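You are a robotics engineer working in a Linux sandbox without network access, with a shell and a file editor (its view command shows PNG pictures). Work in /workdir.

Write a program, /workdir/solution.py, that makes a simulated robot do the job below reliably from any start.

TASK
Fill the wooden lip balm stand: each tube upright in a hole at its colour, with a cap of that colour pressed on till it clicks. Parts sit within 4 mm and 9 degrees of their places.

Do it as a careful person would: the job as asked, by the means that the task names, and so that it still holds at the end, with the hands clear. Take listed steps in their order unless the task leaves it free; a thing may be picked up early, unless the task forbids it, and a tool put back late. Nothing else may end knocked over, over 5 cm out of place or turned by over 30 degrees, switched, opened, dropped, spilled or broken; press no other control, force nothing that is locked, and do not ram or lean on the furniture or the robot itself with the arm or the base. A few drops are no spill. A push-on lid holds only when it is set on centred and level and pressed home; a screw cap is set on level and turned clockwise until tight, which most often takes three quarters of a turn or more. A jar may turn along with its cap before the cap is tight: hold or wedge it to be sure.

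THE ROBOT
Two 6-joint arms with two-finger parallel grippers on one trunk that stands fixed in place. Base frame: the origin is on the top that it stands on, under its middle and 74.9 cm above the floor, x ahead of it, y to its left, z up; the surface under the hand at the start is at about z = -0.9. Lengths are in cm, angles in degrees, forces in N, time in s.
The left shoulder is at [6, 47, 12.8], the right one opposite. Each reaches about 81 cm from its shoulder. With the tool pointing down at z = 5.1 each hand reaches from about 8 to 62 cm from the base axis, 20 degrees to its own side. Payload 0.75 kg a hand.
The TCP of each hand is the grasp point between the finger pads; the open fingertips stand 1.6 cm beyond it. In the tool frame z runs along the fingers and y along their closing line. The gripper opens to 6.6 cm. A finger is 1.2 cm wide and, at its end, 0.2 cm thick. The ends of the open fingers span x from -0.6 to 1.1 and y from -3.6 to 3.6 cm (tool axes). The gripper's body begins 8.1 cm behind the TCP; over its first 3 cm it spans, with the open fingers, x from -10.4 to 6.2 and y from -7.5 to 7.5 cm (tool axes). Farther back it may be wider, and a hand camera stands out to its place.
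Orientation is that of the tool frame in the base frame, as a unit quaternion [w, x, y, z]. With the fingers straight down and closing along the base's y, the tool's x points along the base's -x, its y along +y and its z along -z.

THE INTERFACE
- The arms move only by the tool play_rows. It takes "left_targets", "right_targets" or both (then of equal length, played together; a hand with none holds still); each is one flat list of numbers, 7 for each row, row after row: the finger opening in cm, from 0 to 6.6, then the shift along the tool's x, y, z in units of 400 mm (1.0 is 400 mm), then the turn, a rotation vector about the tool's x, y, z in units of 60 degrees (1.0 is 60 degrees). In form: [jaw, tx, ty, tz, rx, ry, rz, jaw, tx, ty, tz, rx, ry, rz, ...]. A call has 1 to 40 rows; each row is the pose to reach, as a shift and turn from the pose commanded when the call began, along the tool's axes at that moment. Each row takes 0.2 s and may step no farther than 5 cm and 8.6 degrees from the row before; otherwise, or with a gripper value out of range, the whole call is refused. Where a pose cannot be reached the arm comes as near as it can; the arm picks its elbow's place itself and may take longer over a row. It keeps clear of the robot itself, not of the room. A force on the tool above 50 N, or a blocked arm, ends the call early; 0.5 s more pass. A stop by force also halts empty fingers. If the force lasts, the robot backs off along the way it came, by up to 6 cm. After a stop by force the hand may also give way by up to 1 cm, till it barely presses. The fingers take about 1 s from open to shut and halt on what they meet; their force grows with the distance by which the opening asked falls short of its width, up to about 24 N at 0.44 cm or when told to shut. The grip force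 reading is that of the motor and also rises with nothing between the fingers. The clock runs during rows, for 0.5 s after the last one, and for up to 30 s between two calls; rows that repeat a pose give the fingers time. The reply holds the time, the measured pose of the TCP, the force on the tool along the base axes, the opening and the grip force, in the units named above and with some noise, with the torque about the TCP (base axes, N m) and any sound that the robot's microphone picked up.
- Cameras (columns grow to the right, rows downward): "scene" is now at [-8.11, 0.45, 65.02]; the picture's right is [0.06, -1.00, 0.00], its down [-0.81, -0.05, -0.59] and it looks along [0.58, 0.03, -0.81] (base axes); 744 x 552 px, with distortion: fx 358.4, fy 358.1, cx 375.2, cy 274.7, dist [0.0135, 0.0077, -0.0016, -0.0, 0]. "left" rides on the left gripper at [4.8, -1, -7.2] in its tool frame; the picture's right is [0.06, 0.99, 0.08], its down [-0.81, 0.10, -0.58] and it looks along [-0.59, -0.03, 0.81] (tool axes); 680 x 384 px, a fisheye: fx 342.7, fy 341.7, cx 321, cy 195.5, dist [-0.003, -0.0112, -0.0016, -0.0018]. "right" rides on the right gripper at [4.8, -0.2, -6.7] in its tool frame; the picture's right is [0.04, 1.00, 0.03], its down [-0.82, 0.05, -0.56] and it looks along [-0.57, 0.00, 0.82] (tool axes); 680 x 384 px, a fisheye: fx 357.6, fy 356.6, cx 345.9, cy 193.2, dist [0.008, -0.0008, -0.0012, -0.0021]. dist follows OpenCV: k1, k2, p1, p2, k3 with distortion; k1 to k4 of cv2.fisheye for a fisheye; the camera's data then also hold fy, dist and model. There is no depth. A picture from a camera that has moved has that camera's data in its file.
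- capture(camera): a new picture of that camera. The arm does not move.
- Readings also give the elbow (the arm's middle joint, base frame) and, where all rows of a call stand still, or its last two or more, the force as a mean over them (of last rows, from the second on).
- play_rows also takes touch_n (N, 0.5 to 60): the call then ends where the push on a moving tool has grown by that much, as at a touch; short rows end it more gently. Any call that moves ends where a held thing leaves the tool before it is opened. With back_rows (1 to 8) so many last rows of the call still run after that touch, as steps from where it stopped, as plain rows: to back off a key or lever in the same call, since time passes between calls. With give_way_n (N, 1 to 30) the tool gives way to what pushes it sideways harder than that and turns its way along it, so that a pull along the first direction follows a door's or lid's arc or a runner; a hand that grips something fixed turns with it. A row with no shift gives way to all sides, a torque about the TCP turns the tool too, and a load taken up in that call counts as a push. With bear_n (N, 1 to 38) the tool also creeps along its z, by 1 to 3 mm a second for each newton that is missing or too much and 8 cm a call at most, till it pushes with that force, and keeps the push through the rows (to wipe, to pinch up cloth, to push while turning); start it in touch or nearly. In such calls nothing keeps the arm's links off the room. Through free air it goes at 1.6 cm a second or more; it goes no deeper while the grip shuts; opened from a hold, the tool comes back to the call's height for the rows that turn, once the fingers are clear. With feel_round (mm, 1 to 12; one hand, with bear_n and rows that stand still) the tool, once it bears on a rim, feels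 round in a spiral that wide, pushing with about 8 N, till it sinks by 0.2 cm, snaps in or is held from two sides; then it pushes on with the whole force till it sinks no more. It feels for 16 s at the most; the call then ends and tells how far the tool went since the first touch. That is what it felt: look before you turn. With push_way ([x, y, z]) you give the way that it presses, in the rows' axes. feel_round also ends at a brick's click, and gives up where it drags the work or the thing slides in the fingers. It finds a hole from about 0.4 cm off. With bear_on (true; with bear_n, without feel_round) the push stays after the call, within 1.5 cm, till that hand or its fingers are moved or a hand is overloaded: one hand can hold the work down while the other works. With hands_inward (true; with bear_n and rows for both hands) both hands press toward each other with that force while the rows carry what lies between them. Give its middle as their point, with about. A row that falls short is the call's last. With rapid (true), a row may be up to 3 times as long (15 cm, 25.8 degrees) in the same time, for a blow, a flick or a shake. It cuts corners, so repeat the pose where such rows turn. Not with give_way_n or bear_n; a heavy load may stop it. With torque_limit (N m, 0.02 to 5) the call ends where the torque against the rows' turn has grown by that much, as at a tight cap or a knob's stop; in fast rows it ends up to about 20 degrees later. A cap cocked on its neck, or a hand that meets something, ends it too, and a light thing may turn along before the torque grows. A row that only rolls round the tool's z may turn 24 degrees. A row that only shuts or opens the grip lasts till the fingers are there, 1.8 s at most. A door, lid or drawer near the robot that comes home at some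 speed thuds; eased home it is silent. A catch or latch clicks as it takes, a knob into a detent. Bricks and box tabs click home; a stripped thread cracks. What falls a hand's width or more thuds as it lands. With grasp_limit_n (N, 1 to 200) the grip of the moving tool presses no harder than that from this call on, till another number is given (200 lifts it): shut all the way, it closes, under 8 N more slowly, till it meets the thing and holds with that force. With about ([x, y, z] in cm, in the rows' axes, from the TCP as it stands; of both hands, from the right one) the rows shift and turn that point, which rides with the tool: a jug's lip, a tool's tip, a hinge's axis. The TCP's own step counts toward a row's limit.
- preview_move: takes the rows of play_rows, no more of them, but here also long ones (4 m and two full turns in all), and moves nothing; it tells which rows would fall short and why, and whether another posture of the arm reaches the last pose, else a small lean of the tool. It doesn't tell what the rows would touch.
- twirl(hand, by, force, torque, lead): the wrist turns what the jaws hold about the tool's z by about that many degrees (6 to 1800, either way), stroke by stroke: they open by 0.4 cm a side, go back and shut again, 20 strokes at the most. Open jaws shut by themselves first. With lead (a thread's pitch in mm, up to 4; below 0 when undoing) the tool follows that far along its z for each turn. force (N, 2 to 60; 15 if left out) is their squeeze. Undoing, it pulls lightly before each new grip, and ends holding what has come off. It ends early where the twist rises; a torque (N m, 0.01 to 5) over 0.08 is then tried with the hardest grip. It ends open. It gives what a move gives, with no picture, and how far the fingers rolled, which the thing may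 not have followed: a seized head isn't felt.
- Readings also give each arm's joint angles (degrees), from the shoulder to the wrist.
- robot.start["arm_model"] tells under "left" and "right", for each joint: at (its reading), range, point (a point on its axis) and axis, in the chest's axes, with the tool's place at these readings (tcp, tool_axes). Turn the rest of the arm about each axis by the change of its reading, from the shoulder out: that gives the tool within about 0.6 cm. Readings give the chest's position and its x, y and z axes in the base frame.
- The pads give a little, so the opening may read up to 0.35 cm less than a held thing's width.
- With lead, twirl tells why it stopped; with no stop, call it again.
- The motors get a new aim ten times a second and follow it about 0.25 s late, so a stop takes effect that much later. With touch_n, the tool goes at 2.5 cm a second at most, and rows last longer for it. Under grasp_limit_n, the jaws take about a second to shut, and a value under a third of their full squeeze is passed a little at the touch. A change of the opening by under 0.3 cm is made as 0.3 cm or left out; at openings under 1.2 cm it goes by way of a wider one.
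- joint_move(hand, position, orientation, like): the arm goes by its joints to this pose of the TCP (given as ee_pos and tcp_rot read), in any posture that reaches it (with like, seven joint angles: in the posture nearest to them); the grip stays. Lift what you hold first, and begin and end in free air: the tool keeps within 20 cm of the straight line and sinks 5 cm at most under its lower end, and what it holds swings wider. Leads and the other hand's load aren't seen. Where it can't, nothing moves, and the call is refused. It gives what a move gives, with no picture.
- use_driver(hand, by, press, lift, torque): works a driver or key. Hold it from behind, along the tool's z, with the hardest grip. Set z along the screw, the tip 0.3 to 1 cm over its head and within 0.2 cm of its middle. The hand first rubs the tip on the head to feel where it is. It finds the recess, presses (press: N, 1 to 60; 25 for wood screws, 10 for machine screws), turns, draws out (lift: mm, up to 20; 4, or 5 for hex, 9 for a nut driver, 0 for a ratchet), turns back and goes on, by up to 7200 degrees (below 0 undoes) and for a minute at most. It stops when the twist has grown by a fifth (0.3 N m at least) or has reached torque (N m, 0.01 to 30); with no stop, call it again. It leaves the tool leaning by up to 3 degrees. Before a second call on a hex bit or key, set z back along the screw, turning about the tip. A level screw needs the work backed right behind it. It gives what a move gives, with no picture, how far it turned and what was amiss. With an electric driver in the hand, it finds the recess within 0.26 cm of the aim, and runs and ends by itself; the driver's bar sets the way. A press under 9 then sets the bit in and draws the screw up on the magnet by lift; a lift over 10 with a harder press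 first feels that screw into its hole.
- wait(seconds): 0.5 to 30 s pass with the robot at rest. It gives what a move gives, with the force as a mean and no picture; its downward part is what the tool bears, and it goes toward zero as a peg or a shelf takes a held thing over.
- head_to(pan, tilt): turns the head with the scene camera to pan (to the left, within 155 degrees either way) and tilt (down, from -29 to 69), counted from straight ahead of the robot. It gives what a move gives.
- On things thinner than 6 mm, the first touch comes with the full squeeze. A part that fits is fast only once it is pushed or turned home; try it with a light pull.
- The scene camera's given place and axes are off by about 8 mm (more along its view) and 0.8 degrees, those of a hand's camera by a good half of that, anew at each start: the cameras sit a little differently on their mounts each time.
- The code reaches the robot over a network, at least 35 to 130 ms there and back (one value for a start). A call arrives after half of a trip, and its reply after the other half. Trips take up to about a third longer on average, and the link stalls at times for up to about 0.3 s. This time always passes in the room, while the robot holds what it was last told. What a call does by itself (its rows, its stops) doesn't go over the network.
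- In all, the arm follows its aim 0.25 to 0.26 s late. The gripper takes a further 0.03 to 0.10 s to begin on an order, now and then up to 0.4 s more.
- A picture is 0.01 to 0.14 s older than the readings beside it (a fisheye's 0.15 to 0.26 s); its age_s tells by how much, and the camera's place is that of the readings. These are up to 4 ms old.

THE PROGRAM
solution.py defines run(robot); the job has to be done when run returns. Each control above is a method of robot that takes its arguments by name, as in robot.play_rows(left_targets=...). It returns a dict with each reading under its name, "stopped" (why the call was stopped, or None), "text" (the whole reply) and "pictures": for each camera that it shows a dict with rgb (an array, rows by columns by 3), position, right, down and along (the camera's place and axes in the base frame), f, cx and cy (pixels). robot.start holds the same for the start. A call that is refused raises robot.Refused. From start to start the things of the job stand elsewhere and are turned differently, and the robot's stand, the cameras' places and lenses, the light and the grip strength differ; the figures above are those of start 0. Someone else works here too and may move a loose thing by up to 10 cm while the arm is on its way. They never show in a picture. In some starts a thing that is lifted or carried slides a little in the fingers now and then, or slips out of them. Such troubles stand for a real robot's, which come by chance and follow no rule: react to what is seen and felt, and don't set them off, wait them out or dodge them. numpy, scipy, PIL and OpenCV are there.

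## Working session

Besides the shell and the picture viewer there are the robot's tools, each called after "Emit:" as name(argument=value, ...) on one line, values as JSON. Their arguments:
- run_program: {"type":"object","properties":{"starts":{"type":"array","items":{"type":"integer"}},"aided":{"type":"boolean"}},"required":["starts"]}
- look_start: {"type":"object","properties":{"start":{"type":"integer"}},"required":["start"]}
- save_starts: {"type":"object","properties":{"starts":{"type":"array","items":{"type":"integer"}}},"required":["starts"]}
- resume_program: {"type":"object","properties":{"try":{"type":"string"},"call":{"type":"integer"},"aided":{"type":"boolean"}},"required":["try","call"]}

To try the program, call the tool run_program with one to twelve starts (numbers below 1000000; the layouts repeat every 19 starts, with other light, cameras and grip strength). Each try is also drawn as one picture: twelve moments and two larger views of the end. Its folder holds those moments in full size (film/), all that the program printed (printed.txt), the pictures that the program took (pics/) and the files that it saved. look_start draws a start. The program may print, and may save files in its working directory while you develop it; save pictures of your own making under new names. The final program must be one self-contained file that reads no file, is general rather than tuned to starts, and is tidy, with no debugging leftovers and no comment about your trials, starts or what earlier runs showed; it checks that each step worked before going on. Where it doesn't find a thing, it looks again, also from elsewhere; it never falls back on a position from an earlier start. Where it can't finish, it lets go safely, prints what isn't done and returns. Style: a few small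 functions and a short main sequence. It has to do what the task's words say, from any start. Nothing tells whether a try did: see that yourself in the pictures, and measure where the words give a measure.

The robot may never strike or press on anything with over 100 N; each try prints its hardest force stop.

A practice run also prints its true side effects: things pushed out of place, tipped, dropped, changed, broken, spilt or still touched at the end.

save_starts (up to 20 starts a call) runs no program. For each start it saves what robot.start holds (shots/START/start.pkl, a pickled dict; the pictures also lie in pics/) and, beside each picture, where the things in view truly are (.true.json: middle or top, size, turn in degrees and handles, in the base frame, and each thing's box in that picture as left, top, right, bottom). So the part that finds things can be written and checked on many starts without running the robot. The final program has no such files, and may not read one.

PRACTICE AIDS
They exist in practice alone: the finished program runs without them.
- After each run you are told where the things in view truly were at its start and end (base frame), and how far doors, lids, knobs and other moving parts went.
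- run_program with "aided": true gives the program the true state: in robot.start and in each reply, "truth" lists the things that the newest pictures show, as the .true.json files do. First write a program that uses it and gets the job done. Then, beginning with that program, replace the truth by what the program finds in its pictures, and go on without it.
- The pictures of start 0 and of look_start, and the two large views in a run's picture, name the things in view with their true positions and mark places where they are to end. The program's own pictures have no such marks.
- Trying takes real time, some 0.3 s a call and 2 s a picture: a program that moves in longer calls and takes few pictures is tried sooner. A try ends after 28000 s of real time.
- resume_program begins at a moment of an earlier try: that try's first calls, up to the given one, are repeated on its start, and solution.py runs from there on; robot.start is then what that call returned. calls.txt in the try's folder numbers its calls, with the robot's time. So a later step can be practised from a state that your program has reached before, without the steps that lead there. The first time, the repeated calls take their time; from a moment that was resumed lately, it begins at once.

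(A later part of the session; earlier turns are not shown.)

View /workdir/v/a.png

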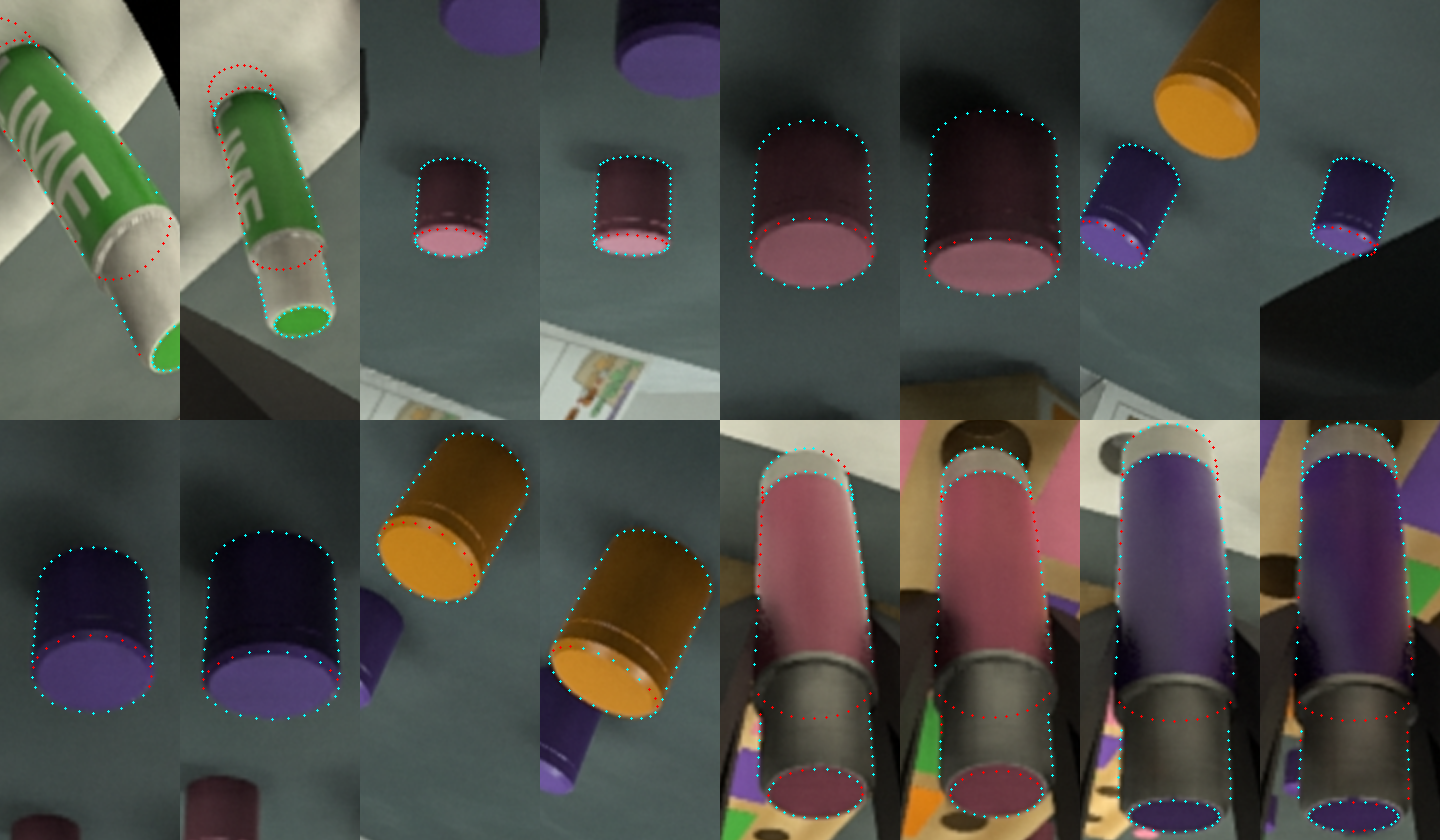

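```bash
cd /workdir && ls -la . src dev runs && cat src/a_geometry.py src/b_view.py
```

```text
.:
total 64
drwxr-xr-x  9 agent agent  4096 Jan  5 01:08 .
drwxr-xr-x 22 root  root   4096 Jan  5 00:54 ..
drwxr-xr-x  2 agent agent  4096 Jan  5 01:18 dev
drwxr-xr-x  2 agent agent  4096 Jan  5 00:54 pics
drwxr-xr-x  9 agent agent  4096 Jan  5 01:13 runs
drwxr-xr-x 10 agent agent  4096 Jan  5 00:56 shots
-rw-r--r--  1 agent agent 24253 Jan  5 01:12 solution.py
drwxr-xr-x  2 agent agent  4096 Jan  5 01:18 src
drwxr-xr-x  3 agent agent  4096 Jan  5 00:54 start0
drwxr-xr-x  2 agent agent  4096 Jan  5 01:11 v

dev:
total 104
drwxr-xr-x 2 agent agent 4096 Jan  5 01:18 .
drwxr-xr-x 9 agent agent 4096 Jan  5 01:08 ..
-rw-r--r-- 1 agent agent  551 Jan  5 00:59 b1.py
-rw-r--r-- 1 agent agent 4259 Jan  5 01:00 b2.py
-rw-r--r-- 1 agent agent 1224 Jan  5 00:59 col.py
-rw-r--r-- 1 agent agent 1906 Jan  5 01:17 core.py
-rw-r--r-- 1 agent agent 1645 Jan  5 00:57 e1.py
-rw-r--r-- 1 agent agent 1467 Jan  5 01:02 e2.py
-rw-r--r-- 1 agent agent 1116 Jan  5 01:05 e3.py
-rw-r--r-- 1 agent agent  757 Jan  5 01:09 e4.py
-rw-r--r-- 1 agent agent 2289 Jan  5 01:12 e5.py
-rw-r--r-- 1 agent agent  944 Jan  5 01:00 f1.py
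-rw-r--r-- 1 agent agent 2641 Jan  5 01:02 f2.py
-rw-r--r-- 1 agent agent 1904 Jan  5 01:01 f3.py
-rw-r--r-- 1 agent agent 2192 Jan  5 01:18 g1.py
-rw-r--r-- 1 agent agent 1471 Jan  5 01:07 k1.py
-rw-r--r-- 1 agent agent  857 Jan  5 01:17 k2.py
-rw-r--r-- 1 agent agent 1771 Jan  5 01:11 lib0.py
-rw-r--r-- 1 agent agent  766 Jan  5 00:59 mont.py
-rw-r--r-- 1 agent agent 1547 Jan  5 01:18 rec.py
-rw-r--r-- 1 agent agent 1016 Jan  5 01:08 t1.py
-rw-r--r-- 1 agent agent 2046 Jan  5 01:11 t2.py
-rw-r--r-- 1 agent agent 1468 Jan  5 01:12 t3.py
-rw-r--r-- 1 agent agent 1919 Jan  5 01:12 t4.py
-rw-r--r-- 1 agent agent 2131 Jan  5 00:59 vis0.py

runs:
total 36
drwxr-xr-x 9 agent agent 4096 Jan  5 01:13 .
drwxr-xr-x 9 agent agent 4096 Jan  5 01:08 ..
drwxr-xr-x 4 agent agent 4096 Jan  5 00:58 002_start0
drwxr-xr-x 4 agent agent 4096 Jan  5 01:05 003_start0
drwxr-xr-x 4 agent agent 4096 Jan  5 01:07 004_start0
drwxr-xr-x 4 agent agent 4096 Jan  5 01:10 005_start2
drwxr-xr-x 4 agent agent 4096 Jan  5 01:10 005_start3
drwxr-xr-x 4 agent agent 4096 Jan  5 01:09 005_start4
drwxr-xr-x 4 agent agent 4096 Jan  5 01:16 006_start0

src:
total 40
drwxr-xr-x 2 agent agent 4096 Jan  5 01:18 .
drwxr-xr-x 9 agent agent 4096 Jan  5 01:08 ..
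-rw-r--r-- 1 agent agent 2382 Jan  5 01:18 a_geometry.py
-rw-r--r-- 1 agent agent 8347 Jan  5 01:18 b_view.py
-rw-r--r-- 1 agent agent 2547 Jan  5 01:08 c_stand.py
-rw-r--r-- 1 agent agent 7677 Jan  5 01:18 d_hand.py
-rw-r--r-- 1 agent agent 1787 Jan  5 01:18 e_parts.py
"""Fill the lip balm stand: the left hand sets the tubes, the right hand presses the caps on.

Lengths are in cm and angles in degrees. Poses are 4 x 4 matrices in the base frame.
"""
from collections import namedtuple

import cv2
import numpy as np
from scipy.optimize import least_squares
from scipy.spatial.transform import Rotation

UP = np.array([0.0, 0.0, 1.0])

# Hues as directions in the plane of log(red / green) and log(blue / green).
HUES = {"rose": 22, "violet": 70, "lime": -133, "mango": -60}

# The kit's proportions. Its actual size is measured on the stand.
PITCH, STAND_HEIGHT, HOLE_RADIUS, HOLE_DEPTH = 4.6, 3.2, 0.82, 2.1
LABEL_HALF_WIDTH, LABEL_SPANS = 1.82, ((-5.05, -3.51), (-1.01, 1.115))
TUBE_LENGTH, TUBE_RADIUS, NECK_LENGTH, NECK_RADIUS, BALM_RADIUS, WRAP_SPAN = 6.3, 0.76, 1.45, 0.645, 0.52, (1.6, 5.45)
CAP_LENGTH, CAP_RADIUS, CAP_BEVEL = 1.8, 0.84, 0.1
HOLES = np.array([[(row - 0.5) * PITCH, (1.5 - column) * PITCH, 0] for column in range(4) for row in range(2)])

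# The middle of the fingertips in the tool frame.
TIP = np.array([0.25, 0.0, 1.6])


# ---------------------------------------------------------------- geometry

def unit(v):
    return v / (np.linalg.norm(v, axis=-1, keepdims=True) + 1e-12)


def turn(vector):
    return Rotation.from_rotvec(vector, degrees=True).as_matrix()


def frame(axes, origin):
    pose = np.eye(4)
    pose[:3, :3], pose[:3, 3] = axes, origin
    return pose


def apply(pose, points):
    return np.asarray(points) @ pose[:3, :3].T + pose[:3, 3]


def local(pose, points):
    return (np.asarray(points) - pose[:3, 3]) @ pose[:3, :3]


def nudge(pose, step):
    """The pose shifted by step[:3] and turned about its origin by step[3:]."""
    return frame(turn(step[3:]) @ pose[:3, :3], pose[:3, 3] + step[:3])


def gap(start, goal):
    """The step that nudges start onto goal."""
    spin = Rotation.from_matrix(goal[:3, :3] @ start[:3, :3].T).as_rotvec(degrees=True)
    return np.r_[goal[:3, 3] - start[:3, 3], spin]


def shifted(pose, shift):
    return frame(pose[:3, :3], pose[:3, 3] + shift)


def tool_axes(heading, lean):
    """Fingers that point down, leaning toward the heading, and close on a level line."""
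    return turn(heading * UP) @ turn([0, 180 - lean, 0])


def heading_of(v):
    return np.degrees(np.arctan2(v[1], v[0]))


def wrap(angle):
    return (angle + 180) % 360 - 180


# ---------------------------------------------------------------- pictures

# Points on a thing's edges, each edge's direction, and what lies inside and outside of it.
# Seen from the camera, an edge runs anticlockwise round its inside.
Outline = namedtuple("Outline", "points along inside outside")


def edge(points, along, inside, outside):
    count = len(points)
    return Outline(points, np.broadcast_to(along, (count, 3)), np.full(count, inside), np.full(count, outside))


def line(start, end, count, inside, outside):
    start, end = np.asarray(start, float), np.asarray(end, float)
    shares = np.linspace(0, 1, count + 2)[1:-1, None]
    return edge(start + shares * (end - start), unit(end - start), inside, outside)


def arc(centre, axis, first, radius, angles, inside, outside):
    angles = np.radians(angles)[:, None]
    spokes = np.cos(angles) * first + np.sin(angles) * np.cross(axis, first)
    return edge(centre + radius * spokes, np.cross(axis, spokes), inside, outside)


def join(outlines):
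    return Outline(*map(np.concatenate, zip(*outlines)))


def placed(pose, outline):
    return outline._replace(points=apply(pose, outline.points), along=outline.along @ pose[:3, :3].T)


def white_of(rgb):
    """The colour that white has in a camera: that of its bright, nearly grey pixels."""
    pixels = cv2.blur(rgb.astype(np.float32), (3, 3)).reshape(-1, 3) + 4
    tint = np.linalg.norm(np.log(pixels[:, ::2] / pixels[:, 1:2]), axis=1)
    grey = pixels[(tint < 0.27) & (pixels.max(1) < 255)]
    white = np.median(grey[grey.mean(1) > np.percentile(grey.mean(1), 80)], axis=0)
    return white / white.mean()


class View:
    """A picture with its lens, its camera's pose and its colours."""

    def __init__(self, picture, white):
        self.rgb = picture["rgb"].astype(np.float32)
        axes = np.column_stack([picture["right"], picture["down"], picture["along"]])
        self.pose = frame(Rotation.from_matrix(axes).as_matrix(), picture["position"])
        self.lens = np.array([[picture["f"], 0, picture["cx"]], [0, picture["fy"], picture["cy"]], [0, 0, 1]])
        self.dist, self.fisheye = np.array(picture["dist"], float), picture["model"] == "fisheye"
        smooth = (cv2.GaussianBlur(self.rgb, (0, 0), 0.8) + 4) / white
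        red, blue = np.log(smooth[..., 0] / smooth[..., 1]), np.log(smooth[..., 2] / smooth[..., 1])
        hue, chroma, value = np.degrees(np.arctan2(blue, red)), np.hypot(red, blue), smooth.max(2)
        lit, light = value > 45, np.log(value)
        self.masks = {"any": value > 5, "lit": lit, "finger": value < 80, "white": lit & (chroma < 0.4),
                      "wood": lit & (chroma > 0.13) & (abs(hue - HUES["mango"]) < 30), "hole": abs(hue - HUES["mango"]) < 45}
        self.strengths = {"hole": -0.4 * light, "finger": -0.6 * light}
        for name, at in HUES.items():
            self.masks[name + " part"] = (value > 18) & (chroma > 0.22) & (abs(wrap(hue - at)) < 34)
            self.masks[name] = lit & (chroma > 0.24) & (abs(wrap(hue - at)) < 24)
            self.strengths[name] = chroma * np.cos(np.radians(hue - at))
        self.tones = np.dstack([red, blue, 0.7 * light])

    def project(self, points, pose=None):
        seen = local(self.pose if pose is None else pose, points)
        off_axis = np.hypot(seen[..., 0], seen[..., 1]) + 1e-9
        if self.fisheye:
            angle = np.minimum(np.arctan2(off_axis, seen[..., 2]), 1.3)
            bent = angle * np.polyval([*self.dist[::-1], 1], angle ** 2)
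            return seen[..., :2] * (bent / off_axis)[..., None] * self.lens.diagonal()[:2] + self.lens[:2, 2]
        pixels = cv2.projectPoints(seen.reshape(-1, 3), np.zeros(3), np.zeros(3), self.lens, self.dist)[0]
        return pixels.reshape(*seen.shape[:-1], 2)

    def on_plane(self, pixels, height):
        """Where the pixels' rays meet a level plane; rays that miss it end far away."""
        undistort = cv2.fisheye.undistortPoints if self.fisheye else cv2.undistortPoints
        flat = undistort(np.array(pixels, float).reshape(-1, 1, 2), self.lens, self.dist)[:, 0]
        rays = np.column_stack([flat, np.ones(len(flat))]) @ self.pose[:3, :3].T
        return self.pose[:3, 3] + rays * (height - self.pose[2, 3]) / np.minimum(rays[:, 2:], -1e-3)

    @staticmethod
    def sample(image, pixels):
        pixels = np.asarray(pixels, np.float32)
        grid = pixels if pixels.ndim == 3 else pixels[None]
        values = cv2.remap(np.asarray(image, np.float32), grid, None, cv2.INTER_LINEAR)
        return values if pixels.ndim == 3 else values[0]

    def share(self, name, points):
        """The share of the points at which a colour shows."""
        return self.sample(self.masks[name], self.project(points)).mean()

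    def find_edges(self, outline, pose, reach):
        """The picture's edges within reach pixels of an outline: places, normals and which were found."""
        pixels = self.project(outline.points, pose)
        along = self.project(outline.points + 0.01 * outline.along, pose) - pixels
        normals = unit(along[:, ::-1] * [-1, 1])
        steps = np.arange(-reach - 3, reach + 3.1, 0.5)
        probes = pixels[:, None] + steps[:, None] * normals[:, None]
        score = np.ones((len(pixels), len(steps) - 12))
        for name in set(outline.inside):
            own = outline.inside == name
            tones = self.sample(self.strengths.get(name, self.tones), probes[own])
            drop = tones[:, 3:-9] - tones[:, 9:-3]
            score[own] *= drop if name in self.strengths else np.linalg.norm(drop, axis=2)
            score[own] *= self.sample(self.masks[name], probes[own])[:, :-12]
        for name in set(outline.outside):
            own = outline.outside == name
            score[own] *= self.sample(self.masks[name], probes[own])[:, 11:-1]
        best = (score * (1 - 0.5 * (steps[6:-6] / reach) ** 2)).argmax(1)
        each = np.arange(len(pixels))
        found = (score[each, best] > 0.12) & (best > 0) & (best < score.shape[1] - 1)
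        colours = self.sample(self.rgb, probes)[each[:, None], best[:, None] + np.arange(1, 12)]
        rise = np.einsum("nkc,nc->nk", np.diff(colours, axis=1), colours[:, -1] - colours[:, 0]).clip(1e-3) ** 2
        offset = steps[best + 6] + rise @ (np.arange(10) - 4.5) / 2 / rise.sum(1)
        return pixels + offset[:, None] * normals, normals, found


Fit = namedtuple("Fit", "values covariance matched")


def fit_edges(views, model, prior, covariance, reaches, start=None):
    """Lay model(view, values) = (outline, camera pose) onto the edges in the views, narrowing the search."""
    firmness, values = np.linalg.inv(covariance), np.array(prior if start is None else start, float)
    for reach in reaches:
        targets, normals, found = map(np.concatenate, zip(*[view.find_edges(*model(view, values), reach) for view in views]))

        def misses(trial):
            shapes = [model(view, trial) for view in views]
            pixels = np.vstack([view.project(outline.points, pose) for view, (outline, pose) in zip(views, shapes)])
            return ((pixels - targets) * normals).sum(1)

        miss, step = misses(values), np.zeros(len(values))
        slopes = np.column_stack([(misses(values + small) - miss) / 1e-5 for small in 1e-5 * np.eye(len(values))])
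        for scale in np.geomspace(reach, 0.6 + reach / 6, 8):
            trusted = slopes.T * found / (1 + ((miss + slopes @ step) / scale) ** 2) ** 2 / (1 + reach / 5) ** 2
            information = trusted @ slopes + firmness
            step = -np.linalg.solve(information, trusted @ miss + firmness @ (values - prior))
        values = values + step
    return Fit(values, np.linalg.inv(information), (found & (abs(misses(values)) < 1.2)).reshape(len(views), -1))


def spread(*deviations):
    return np.diag(np.square(np.hstack(deviations)))


def finger_outline(opening):
    """The edges of the wide open fingers' ends in the tool frame."""
    edges = []
    for side in (-1, 1):
        corners = np.array([[1.25, 1.07, -3], [0.5, 0.16, 0], [0.5, 0, 0], [-0.5, 0, 0], [-1.5, 0.185, -4]])
        corners = (corners + [0, opening / 2, 0]) * [1, side, 1] + TIP
        for first, count in ((0, 14), (2, 8), (3, 20)):
            edges.append(line(*corners[first:first + 2][::side], count, "finger", "lit"))
    return join(edges)
```

```bash
cd /workdir && cat src/c_stand.py src/d_hand.py src/e_parts.py
```

```text
# ---------------------------------------------------------------- the stand

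def stand_pose(place):
    """The pose, with its scale, of a stand at place = (x, y, height of its top, turn, size)."""
    return frame(turn(place[3] * UP) * place[4], place[:3])


def label_corners(hole):
    (near, far), middle = LABEL_SPANS[hole % 2], HOLES[hole, 1]
    return np.array([[x, middle + side * LABEL_HALF_WIDTH, 0] for x, side in ((near, -1), (far, -1), (far, 1), (near, 1))])


def stand_outline(colours):
    edges = []
    for hole, colour in enumerate(colours):
        corners = label_corners(hole)
        edges += [line(corners[k - 1], corners[k], 5 if k % 2 else 9, colour, "wood") for k in range(4)]
        edges.append(arc(HOLES[hole], UP, [1, 0, 0], HOLE_RADIUS, np.arange(0, 360, 20), "hole", "wood"))
    return join(edges)


def search_stand(view, height):
    """The rough place of the stand in a picture, by its pattern of wood, labels and holes."""
    def grid(xs, ys):
        return np.dstack([*np.meshgrid(xs, ys, indexing="ij"), np.zeros((len(xs), len(ys)))])

    area, patch = grid(np.arange(8, 56, 0.25), np.arange(-32, 32, 0.25)), grid(*[np.arange(-12, 12.1, 0.25)] * 2)
    labels = view.masks["rose"] | view.masks["violet"] | view.masks["lime"]
    plan = view.sample(np.dstack([view.masks["wood"], labels]), view.project(area + height * UP))
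    trials = []
    for heading in range(-45, 46, 3):
        x, y = np.moveaxis(patch @ turn(heading * UP), 2, 0)[:2]
        body = (abs(x + 0.2) < 5) & (abs(y) < 10.2)
        label = (abs(y) < 2 * PITCH) & (abs(y % PITCH - PITCH / 2) < LABEL_HALF_WIDTH)
        label &= np.any([(near < x) & (x < far) for near, far in LABEL_SPANS], axis=0)
        rim = (abs(x + 0.2) < 6.5) & (abs(y) < 13) & (x > -5) & ~body
        pattern = np.dstack([(body & ~label) * 1.0 - rim, 3.0 * label - body - rim]).astype(np.float32)
        score = cv2.matchTemplate(plan, pattern, cv2.TM_CCORR)
        corner = area[np.unravel_index(score.argmax(), score.shape)]
        trials.append((score.max(), corner[0] + 12, corner[1] + 12, height, heading, 1))
    return np.array(max(trials)[1:])


def read_labels(view, place):
    """The colour of each hole."""
    inner = np.array([0.5 * label_corners(hole) + 0.5 * label_corners(hole).mean(0) for hole in range(8)])
    pixels = view.project(apply(stand_pose(place), inner))
    votes = [view.sample(view.masks[name] * view.strengths[name], pixels).mean(1) for name in HUES]
    return [list(HUES)[best] for best in np.argmax(votes, axis=0)]


# ---------------------------------------------------------------- the hands

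JOINTS = [0, 1, 3, 4, 5, 6]


class Stand:
    """The stand's place and the colours of its holes, as the scene camera shows them."""

    def __init__(self, view):
        rough = search_stand(view, STAND_HEIGHT + 0.3)
        self.colours = read_labels(view, rough)
        self.outline = stand_outline(self.colours)
        fit = fit_edges([view], lambda _, place: (placed(stand_pose(place), self.outline), view.pose),
                       rough, spread(1, 1, 0.01, 3, 0.04), (5, 3, 2))
        self.place, self.seen = fit.values, fit.matched.mean()

    @property
    def size(self):
        return self.place[4]

    def hole(self, index):
        return apply(stand_pose(self.place), HOLES[index])


class Hand:
    """An arm whose pose errors are learnt, in a Kalman filter, from its pictures of the stand."""

    def __init__(self, robot, side, stand):
        self.robot, self.side, self.stand, self.state = robot, side, stand, robot.start
        self.sign = 1 if side == "left" else -1
        self.model = robot.start["arm_model"][side]
        self.chest = frame(np.transpose(robot.start["chest axes"]), robot.start["chest position"])
        self.shoulder = apply(self.chest, self.model["point"][1])
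        self.aim, self.lag, self.jaw = self.read(), np.zeros(6), 6.6
        self.white = white_of(robot.start["pictures"][side]["rgb"])
        self.mount = self.told_mount = np.linalg.inv(self.read()) @ View(robot.start["pictures"][side], self.white).pose
        # Errors of the base pose, the joint zeros and the camera's turn, and the size of the kit.
        self.errors = np.r_[np.zeros(15), stand.size]
        self.doubt = spread(1.5, 1.5, 1.5, 0.4, 0.4, 1, 1.5, 1, 1, 4, 3, 3, 0.4, 0.4, 0.4, 0.03)

    def reading(self, name):
        return np.array(self.state[f"{self.side}_{name}"])

    def read(self):
        return frame(Rotation.from_quat(np.roll(self.reading("tcp_rot"), -1)).as_matrix(), self.reading("ee_pos"))

    def forward(self, angles):
        """The tool's pose at these joint angles, and its step for a degree of each joint."""
        link, hinges = self.chest, []
        for joint, angle in zip(JOINTS, angles):
            axis, point = link[:3, :3] @ self.model["axis"][joint], apply(link, self.model["point"][joint])
            spin = turn(axis * (angle - self.model["at"][joint]))
            link = frame(spin, point - spin @ point) @ link
            hinges.append((axis, point))
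        tool = link @ frame(np.transpose(self.model["tool_axes"]), self.model["tcp"])
        return tool, np.column_stack([np.r_[np.radians(np.cross(a, tool[:3, 3] - p)), a] for a, p in hinges])

    def jacobian(self, pose):
        angles = self.reading("joint angles")[JOINTS]
        for _ in range(25):
            tool, slopes = self.forward(angles)
            step = np.linalg.solve(slopes.T @ slopes + 1e-3 * np.eye(6), slopes.T @ gap(tool, pose))
            if abs(step).max() < 0.05:
                break
            angles = angles + step / max(1, abs(step).max() / 15)
        return slopes

    def effects(self, pose):
        """How each error moves the tool at this pose."""
        return np.hstack([np.eye(6), self.jacobian(pose), np.vstack([np.zeros((3, 3)), pose[:3, :3]]), np.zeros((6, 1))])

    def pose(self):
        return nudge(self.read(), self.effects(self.read()) @ self.errors)

    def as_read(self, pose):
        return nudge(pose, -self.effects(nudge(pose, -self.effects(pose) @ self.errors)) @ self.errors)

    def capture(self):
        view = View(self.robot.capture(camera=self.side)["pictures"][self.side], self.white)
        view.read = view.pose @ np.linalg.inv(self.told_mount)
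        return view

    def look(self, search=False):
        """A picture with the camera's true pose; what it shows of the stand refines the errors."""
        view = self.capture()
        effects = np.vstack([self.effects(view.read), np.eye(16)[15]])
        expected = effects @ self.errors
        doubt = effects @ self.doubt @ effects.T + spread(0.08, 0.08, 0.08, 0.2, 0.2, 0.2, 1e-4)
        start = expected
        if search:
            view.pose = nudge(view.read, expected[:6]) @ self.mount
            seen = np.r_[search_stand(view, self.stand.place[2])[:4], self.stand.size]
            tool = stand_pose(self.stand.place) @ np.linalg.inv(stand_pose(seen)) @ nudge(view.read, expected[:6])
            start = np.r_[gap(view.read, tool), expected[6]]
        fit = fit_edges([view], lambda _, x: (placed(stand_pose(np.r_[self.stand.place[:4], x[6]]), self.stand.outline),
                                  nudge(view.read, x[:6]) @ self.mount),
                       expected, doubt, (20, 12, 7, 4, 3) if search else (10, 6, 3, 2), start)
        view.stand_edges = fit.matched.sum()
        if view.stand_edges >= 40:
            gain = self.doubt @ effects.T @ np.linalg.inv(doubt)
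            self.errors = self.errors + gain @ (fit.values - expected)
            self.doubt = self.doubt - gain @ (doubt - fit.covariance) @ gain.T
            self.doubt[:6, :6] += spread(0.03, 0.03, 0.03, 0.04, 0.04, 0.04)
            self.stand.place[4], expected = self.errors[15], fit.values
        view.tool = nudge(view.read, expected[:6])
        view.pose = view.tool @ self.mount
        return view

    def play(self, aims, **options):
        """Run the arm through these aims, one a row."""
        rows = []
        for aim in aims:
            step = gap(self.aim, aim).reshape(2, 3) @ self.aim[:3, :3]
            rows += [self.jaw, *step[0] / 40, *step[1] / 60]
        self.state = self.robot.play_rows(**{f"{self.side}_targets": [float(v) for v in rows]}, **options)
        self.aim = self.read() if self.state["stopped"] else aims[-1]
        return self.state

    def path(self, *corners, pace=2.5):
        """Aims on straight lines from the present aim through the corners."""
        aims = [self.aim]
        for corner in corners:
            start, step = aims[-1], gap(aims[-1], corner)
            count = int(max(np.linalg.norm(step[:3]) / pace, np.linalg.norm(step[3:]) / 7.5)) + 1
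            aims += [nudge(start, step * (k + 1) / count) for k in range(count)]
        return aims[1:]

    def move(self, *poses, pace=2.5, **options):
        aims = self.path(*[nudge(self.as_read(pose), self.lag) for pose in poses], pace=pace)
        aims.append(aims[-1])
        for first in range(0, len(aims), 40):
            if self.play(aims[first:first + 40], **options)["stopped"]:
                break

    def settle(self, goal, within=0.06, tries=4):
        """Bring the reading to a pose. Arriving each time in the same way makes the joints' friction repeat."""
        slopes = self.jacobian(goal)
        ways = np.sign(np.linalg.solve(slopes, np.r_[UP, 0, 0, 0]) + 1e-3)
        back = slopes @ (ways * [1, 1.3, 1.8, 1, 1, 1])
        back[2] = max(back[2], 1)
        for _ in range(tries):
            aims = [nudge(goal, self.lag + share * back) for share in (1, 0.6, 0.3, 0.1, 0, 0)]
            self.play(self.path(aims[0]) + aims)
            miss = gap(self.read(), goal)
            self.lag = self.lag + miss * (1 if np.linalg.norm(miss[:3]) > 0.2 else 0.7)
            if np.linalg.norm(miss[:2]) < within and abs(miss[2]) < 3 * within:
                break

    def slide(self, shift, pace=0.5, **options):
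        aims = self.path(shifted(self.aim, shift), pace=pace)
        return self.play(aims + aims[-1:], **options)

    def grip(self, opening, **options):
        self.jaw = opening
        self.play([self.aim] * 4, **options)
        return self.reading("opening")


# ---------------------------------------------------------------- tubes and caps
# A part's pose has its origin in the middle of its top and its z up its axis.

def barrel(pose, eye, radius, top, bottom, count, inside, ends):
    """The sides of a cylinder between two depths under a part's top, and the rims named in ends."""
    axis, sight = pose[:3, 2], eye - pose[:3, 3]
    facing = sight - axis * (sight @ axis)
    flank = np.arccos(radius / max(np.linalg.norm(facing), 1.5 * radius))
    facing, edges = unit(facing), []
    for side in (-1, 1):
        rib = pose[:3, 3] + radius * (np.cos(flank) * facing + side * np.sin(flank) * np.cross(axis, facing))
        edges.append(line(*[rib - bottom * axis, rib - top * axis][::side], count, inside, "any"))
    for depth in ends:
        above = sight @ axis > -depth
        middle = -facing if above == (depth == top) else facing
        edges.append(arc(pose[:3, 3] - depth * axis, axis if above else -axis, middle, radius, np.linspace(-72, 72, 13), inside, "any"))
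    return edges


def face(pose, radius, inside):
    return arc(pose[:3, 3], pose[:3, 2], pose[:3, 0], radius, np.arange(0, 360, 15), inside, "any")


def tube_outline(pose, eye, colour):
    return join([face(pose, BALM_RADIUS, colour + " part"),
                 *barrel(pose, eye, NECK_RADIUS, 0.1, NECK_LENGTH - 0.2, 8, "white", []),
                 *barrel(pose, eye, TUBE_RADIUS, *WRAP_SPAN, 14, colour + " part", WRAP_SPAN),
                 *barrel(pose, eye, TUBE_RADIUS, WRAP_SPAN[1], TUBE_LENGTH, 4, "white", [TUBE_LENGTH])])


def cap_outline(pose, eye, colour):
    return join([face(pose, CAP_RADIUS - CAP_BEVEL, colour + " part"),
                 *barrel(pose, eye, CAP_RADIUS, CAP_BEVEL, CAP_LENGTH, 10, colour + " part", [CAP_LENGTH])])
```

```bash
cd /workdir && cat dev/rec.py dev/e5.py dev/core.py dev/mont.py dev/g1.py
```

```text
import pickle as _pk
class Rec:
    """dev: records every call"""
    def __init__(s,r): s._r=r; s.start=r.start; s.Refused=r.Refused; s.log=[('start',{},s._c(r.start))]
    def _c(s,o):
        d={k:v for k,v in o.items() if k!='pictures'}; d['pictures']={c:dict(p) for c,p in o.get('pictures',{}).items()}; return d
    def __getattr__(s,n):
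        def f(**kw):
            o=getattr(s._r,n)(**kw); s.log.append((n,kw,s._c(o))); return o
        return f
    def save(s): _pk.dump(s.log,open('log.pkl','wb'))
np.set_printoptions(precision=2,suppress=True,linewidth=200)
def say(h,t):
    extra=[l for l in h.state['text'].split('\n') if not l.startswith(('time','left','right','chest','head'))]
    print(t,'tip',apply(h.pose(),TIP),'aim-read',gap(h.read(),h.aim),'F',h.reading('contact_force'),'jaw',h.reading('opening'),h.reading('finger_force'),h.state['stopped'] or '',*extra)
def at(point,heading,lean,off=TIP):
    R=tool_axes(heading,lean); return frame(R,point-R@off)
def calib(h):
    c=h.stand.place[:3]; first=True
    for d,hd,ln in (([-8,5,17],0,0),([-6,6,9],-45,20),([1,10,9],-85,25),([-2,22,13],-80,15)):
        h.move(at(c+np.array(d)*[1,h.sign,1],hd*h.sign,ln,np.zeros(3)))
        if first:
            v=h.capture(); F=finger_outline(6.6); f=fit_edges([v],lambda _,x:(F,nudge(h.told_mount,x)),np.zeros(6),spread(.4,.3,.5,.35,.35,.35),(40,25,12,6,3,3)); h.mount=nudge(h.told_mount,f.values); print('fingers',f.matched.sum())
        v=h.look(first); first=False; print(v.stand_edges,h.errors[15],end=' ')
    print(h.errors)
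def run(robot):
    robot=Rec(robot)
    try:
        p=robot.start['pictures']['scene']; st=Stand(View(p,white_of(p['rgb']))); st.place=np.array([33.58,.017,3.216,7.126,1])
        L,R=Hand(robot,'left',st),Hand(robot,'right',st)
        R.move(at(np.array([25,-28,20]),0,0)); calib(L)
        for T,hole,hd,ln in (([28.1,17.1,6.68],0,-70,20),([27.5,21.8,6.68],2,-70,30)):
            T=np.array(T); L.jaw=3.2; off=TIP-[0,0,.7]
            L.move(at(T+4*UP,hd,ln,off)); L.settle(L.as_read(at(T+1.5*UP,hd,ln,off))); L.look(); L.settle(L.as_read(at(T+1.5*UP,hd,ln,off))); say(L,'over')
            L.slide(-3.6*UP); say(L,'down'); L.look(); L.grip(0); say(L,'grip'); L.look()
            L.slide(8*UP,1); say(L,'up'); L.look()
            H=st.hole(hole); g=at(H+(4.2+.6)*UP,hd,ln,off)
            L.move(shifted(g,5*UP)); L.settle(L.as_read(g)); L.look(); L.settle(L.as_read(g)); L.look(); say(L,'hover'); print(gap(L.pose(),g)); robot.capture(camera='scene')
            for k in range(5): L.slide(-.6*UP,.3); say(L,'ins')
            L.look(); L.grip(3.2); say(L,'open'); L.slide(7*UP,1); L.look()
        L.move(at(np.array([25,28,20]),0,0)); calib(R)
        for T,hole,hd,ln in (([27.8,-20.5,1.83],0,70,30),([39.2,-18.3,1.83],2,70,25)):
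            T=np.array(T); R.jaw=3.4; off=TIP-[0,0,.6]
            R.move(at(T+10*UP,hd,ln,off),at(T+4*UP,hd,ln,off)); R.settle(R.as_read(at(T+1.5*UP,hd,ln,off))); R.look(); say(R,'over')
            R.slide(-2.0*UP); say(R,'down'); R.look(); R.grip(0); say(R,'grip'); R.look()
            R.slide(10*UP,1); say(R,'up'); R.look()
            H=st.hole(hole); tr=robot.capture(camera='scene')['truth']; t=min(tr,key=lambda t:np.linalg.norm(t['centre'][:2]-H[:2])); print(H,t)
            g=at(np.r_[H[:2],t['foot_top_z'][1]+1.3+.6],hd,ln,off)
            R.move(shifted(g,2*UP)); R.settle(R.as_read(g)); R.look(); R.settle(R.as_read(g)); R.look(); say(R,'hover'); print(gap(R.pose(),g))
            for k in range(8):
                R.slide(-.6*UP,.3); say(R,'press')
                if 'click' in R.state['text'] or R.reading('contact_force')[2]>20: break
            R.look(); R.slide(gap(R.aim,R.read())[:3]); R.grip(3.2); say(R,'open'); R.slide(7*UP,1); R.look()
        print(robot.capture(camera='scene')['truth'])
    finally: robot.save()
import glob,pickle,json,sys,time
for f in sorted(glob.glob('/workdir/src/*.py')): exec(compile(open(f).read(),f,'exec'))
np.set_printoptions(precision=2,suppress=True,linewidth=220)
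def draw(view,outline,pose,matched=None,sc=2,im=None):
    if im is None: im=cv2.resize(view.rgb.astype(np.uint8),None,fx=sc,fy=sc,interpolation=cv2.INTER_CUBIC)[...,::-1].copy()
    for i,q in enumerate(view.project(outline.points,pose)):
        if abs(q).max()<5000: cv2.circle(im,tuple(np.round((q+.5)*sc-.5).astype(int).tolist()),1,(255,255,0) if matched is None or matched[i] else (0,0,255),-1)
    return im
def tile(ims,cols,out='/workdir/v/a.png'):
    h=max(i.shape[0] for i in ims); w=max(i.shape[1] for i in ims)
    ims=[np.pad(i,((0,h-i.shape[0]),(0,w-i.shape[1]),(0,0))) for i in ims]; ims+=[ims[0]*0]*(-len(ims)%cols)
    cv2.imwrite(out,np.vstack([np.hstack(ims[i:i+cols]) for i in range(0,len(ims),cols)]))
def readpose(s,h):
    q=s[h+'_tcp_rot']; return frame(Rotation.from_quat([*q[1:],q[0]]).as_matrix(),s[h+'_ee_pos'])
class Replay:
    class Refused(Exception): pass
    def __init__(s,run): s.log=pickle.load(open(f'/workdir/runs/{run}/log.pkl','rb')); s.start=s.log[0][2]; s.i=0
    def __getattr__(s,n):
        def f(**kw):
            s.i+=1; assert s.log[s.i][0]==n,(s.i,n,s.log[s.i][0]); return s.log[s.i][2]
        return f
    def save(s): pass
def replay(run,quiet=True):
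    """run the try's own program on its log; gives the views it looked at"""
    g={}; exec(open(f'/workdir/runs/{run}/solution.py').read(),g); g['Rec']=lambda r:r; V=[]; r=Replay(run); look=g['Hand'].look
    if quiet: g['print']=lambda *a,**k:None
    def l(self,*a,**k):
        v=look(self,*a,**k); w=View(r.log[r.i][2]['pictures'][self.side],self.white); w.pose,w.tool,w.side,w.i,w.hand,w.size=v.pose,v.tool,self.side,r.i,self,self.stand.size; V.append(w); return v
    g['Hand'].look=l; g['run'](r); return V,r
import sys,cv2,numpy as np
# mont.py out cols scale files...
out,cols,sc=sys.argv[1],int(sys.argv[2]),float(sys.argv[3])
ims=[]
for f in sys.argv[4:]:
    crop=None
    if '@' in f: f,c=f.split('@'); crop=[int(x) for x in c.split(',')]
    im=cv2.imread(f)
    if crop: im=im[crop[1]:crop[3],crop[0]:crop[2]]
    im=cv2.resize(im,None,fx=sc,fy=sc,interpolation=cv2.INTER_CUBIC if sc>1 else cv2.INTER_AREA)
    cv2.putText(im,f.split('/')[-1][:-4],(3,14),0,.5,(0,255,255),1); ims.append(im)
h=max(i.shape[0] for i in ims); w=max(i.shape[1] for i in ims)
ims=[np.pad(i,((0,h-i.shape[0]),(0,w-i.shape[1]),(0,0))) for i in ims]
while len(ims)%cols: ims.append(np.zeros_like(ims[0]))
cv2.imwrite(out,np.vstack([np.hstack(ims[i:i+cols]) for i in range(0,len(ims),cols)]))
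exec(open('/workdir/dev/core.py').read())
V,r=replay('006_start0'); k=1.004
tr=r.start['truth']; capc=['rose','rose','violet','violet','lime','lime','mango','mango']
obs=[]
for n,t in enumerate(tr):
    tube='tube' in t['name']; top=np.r_[t['centre'][:2],t['foot_top_z'][1]]
    for j in ([3,4,5,12,13] if tube else [23,24,25,32,33]):
        v=V[j]; d=np.linalg.norm(v.pose[:3,3]-top); uv=v.project(top)
        if d<20 and 0<uv[0]<680 and 0<uv[1]<384 and not (n==0 and j>5) and not(n==9 and j>25): obs.append([tube,t['name'].split()[0] if tube else capc[n-8],frame(np.eye(3),top),[v]])
for j,c,z in ((7,'rose',2.1),(8,'rose',2.1),(15,'violet',2.1),(16,'violet',2.1)): obs.append([True,c,frame(np.eye(3),apply(V[j].tool,TIP-[0,0,.7])+z*UP),[V[j]]])
names='TUBE_LENGTH TUBE_RADIUS NECK_RADIUS BALM_RADIUS W0 W1 CAP_LENGTH CAP_RADIUS CAP_BEVEL'.split(); W0,W1=WRAP_SPAN
def setg(G):
    g=globals(); g.update(zip(names,G)); g['WRAP_SPAN']=(g['W0'],g['W1'])
G=np.array([globals()[n] for n in names])
def mod(o): return lambda v,x:((tube_outline if o[0] else cap_outline)(nudge(o[2],np.r_[x,0]),v.pose[:3,3],o[1]),v.pose)
S=np.array([.2,.2,.15,.5,.5])
for it in range(3):
    F=[fit_edges(o[3],mod(o),np.zeros(5),spread(S),(12,8,5,3)) for o in obs]; keep=[i for i,f in enumerate(F) if f.matched.sum()>25]
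    E=[obs[i][3][0].find_edges(*mod(obs[i])(obs[i][3][0],F[i].values),4) for i in keep]
    def res(z):
        setg(z[:9]); out=[[(z[0]-6.33)*100,(z[6]-1.81)*100]]
        for n,i in enumerate(keep):
            x=z[9+5*n:14+5*n]; v=obs[i][3][0]; T,N,ok=E[n]; out+=[((v.project(mod(obs[i])(v,x)[0].points)-T)*N).sum(1)[ok],x/S*.5]
        return np.concatenate(out)
    rr=least_squares(res,np.r_[G,np.concatenate([F[i].values for i in keep])],loss='soft_l1',f_scale=.5,max_nfev=8); G=rr.x[:9]; setg(G); print(dict(zip(names,(G/k).round(3).tolist())),np.median(abs(rr.fun)))
ims=[]
for o,f in zip(obs,F):
    v=o[3][0]; O=mod(o)(v,f.values)[0]; c=v.project(O.points).mean(0).astype(int).clip([50,105],[630,279])
    if f.matched.sum()>25: print(o[0],o[1],v.i,f.values,f.matched.sum()); ims.append(draw(v,O,v.pose,f.matched[0])[2*c[1]-210:2*c[1]+210,2*c[0]-90:2*c[0]+90])
tile(ims[-16:],8)
```

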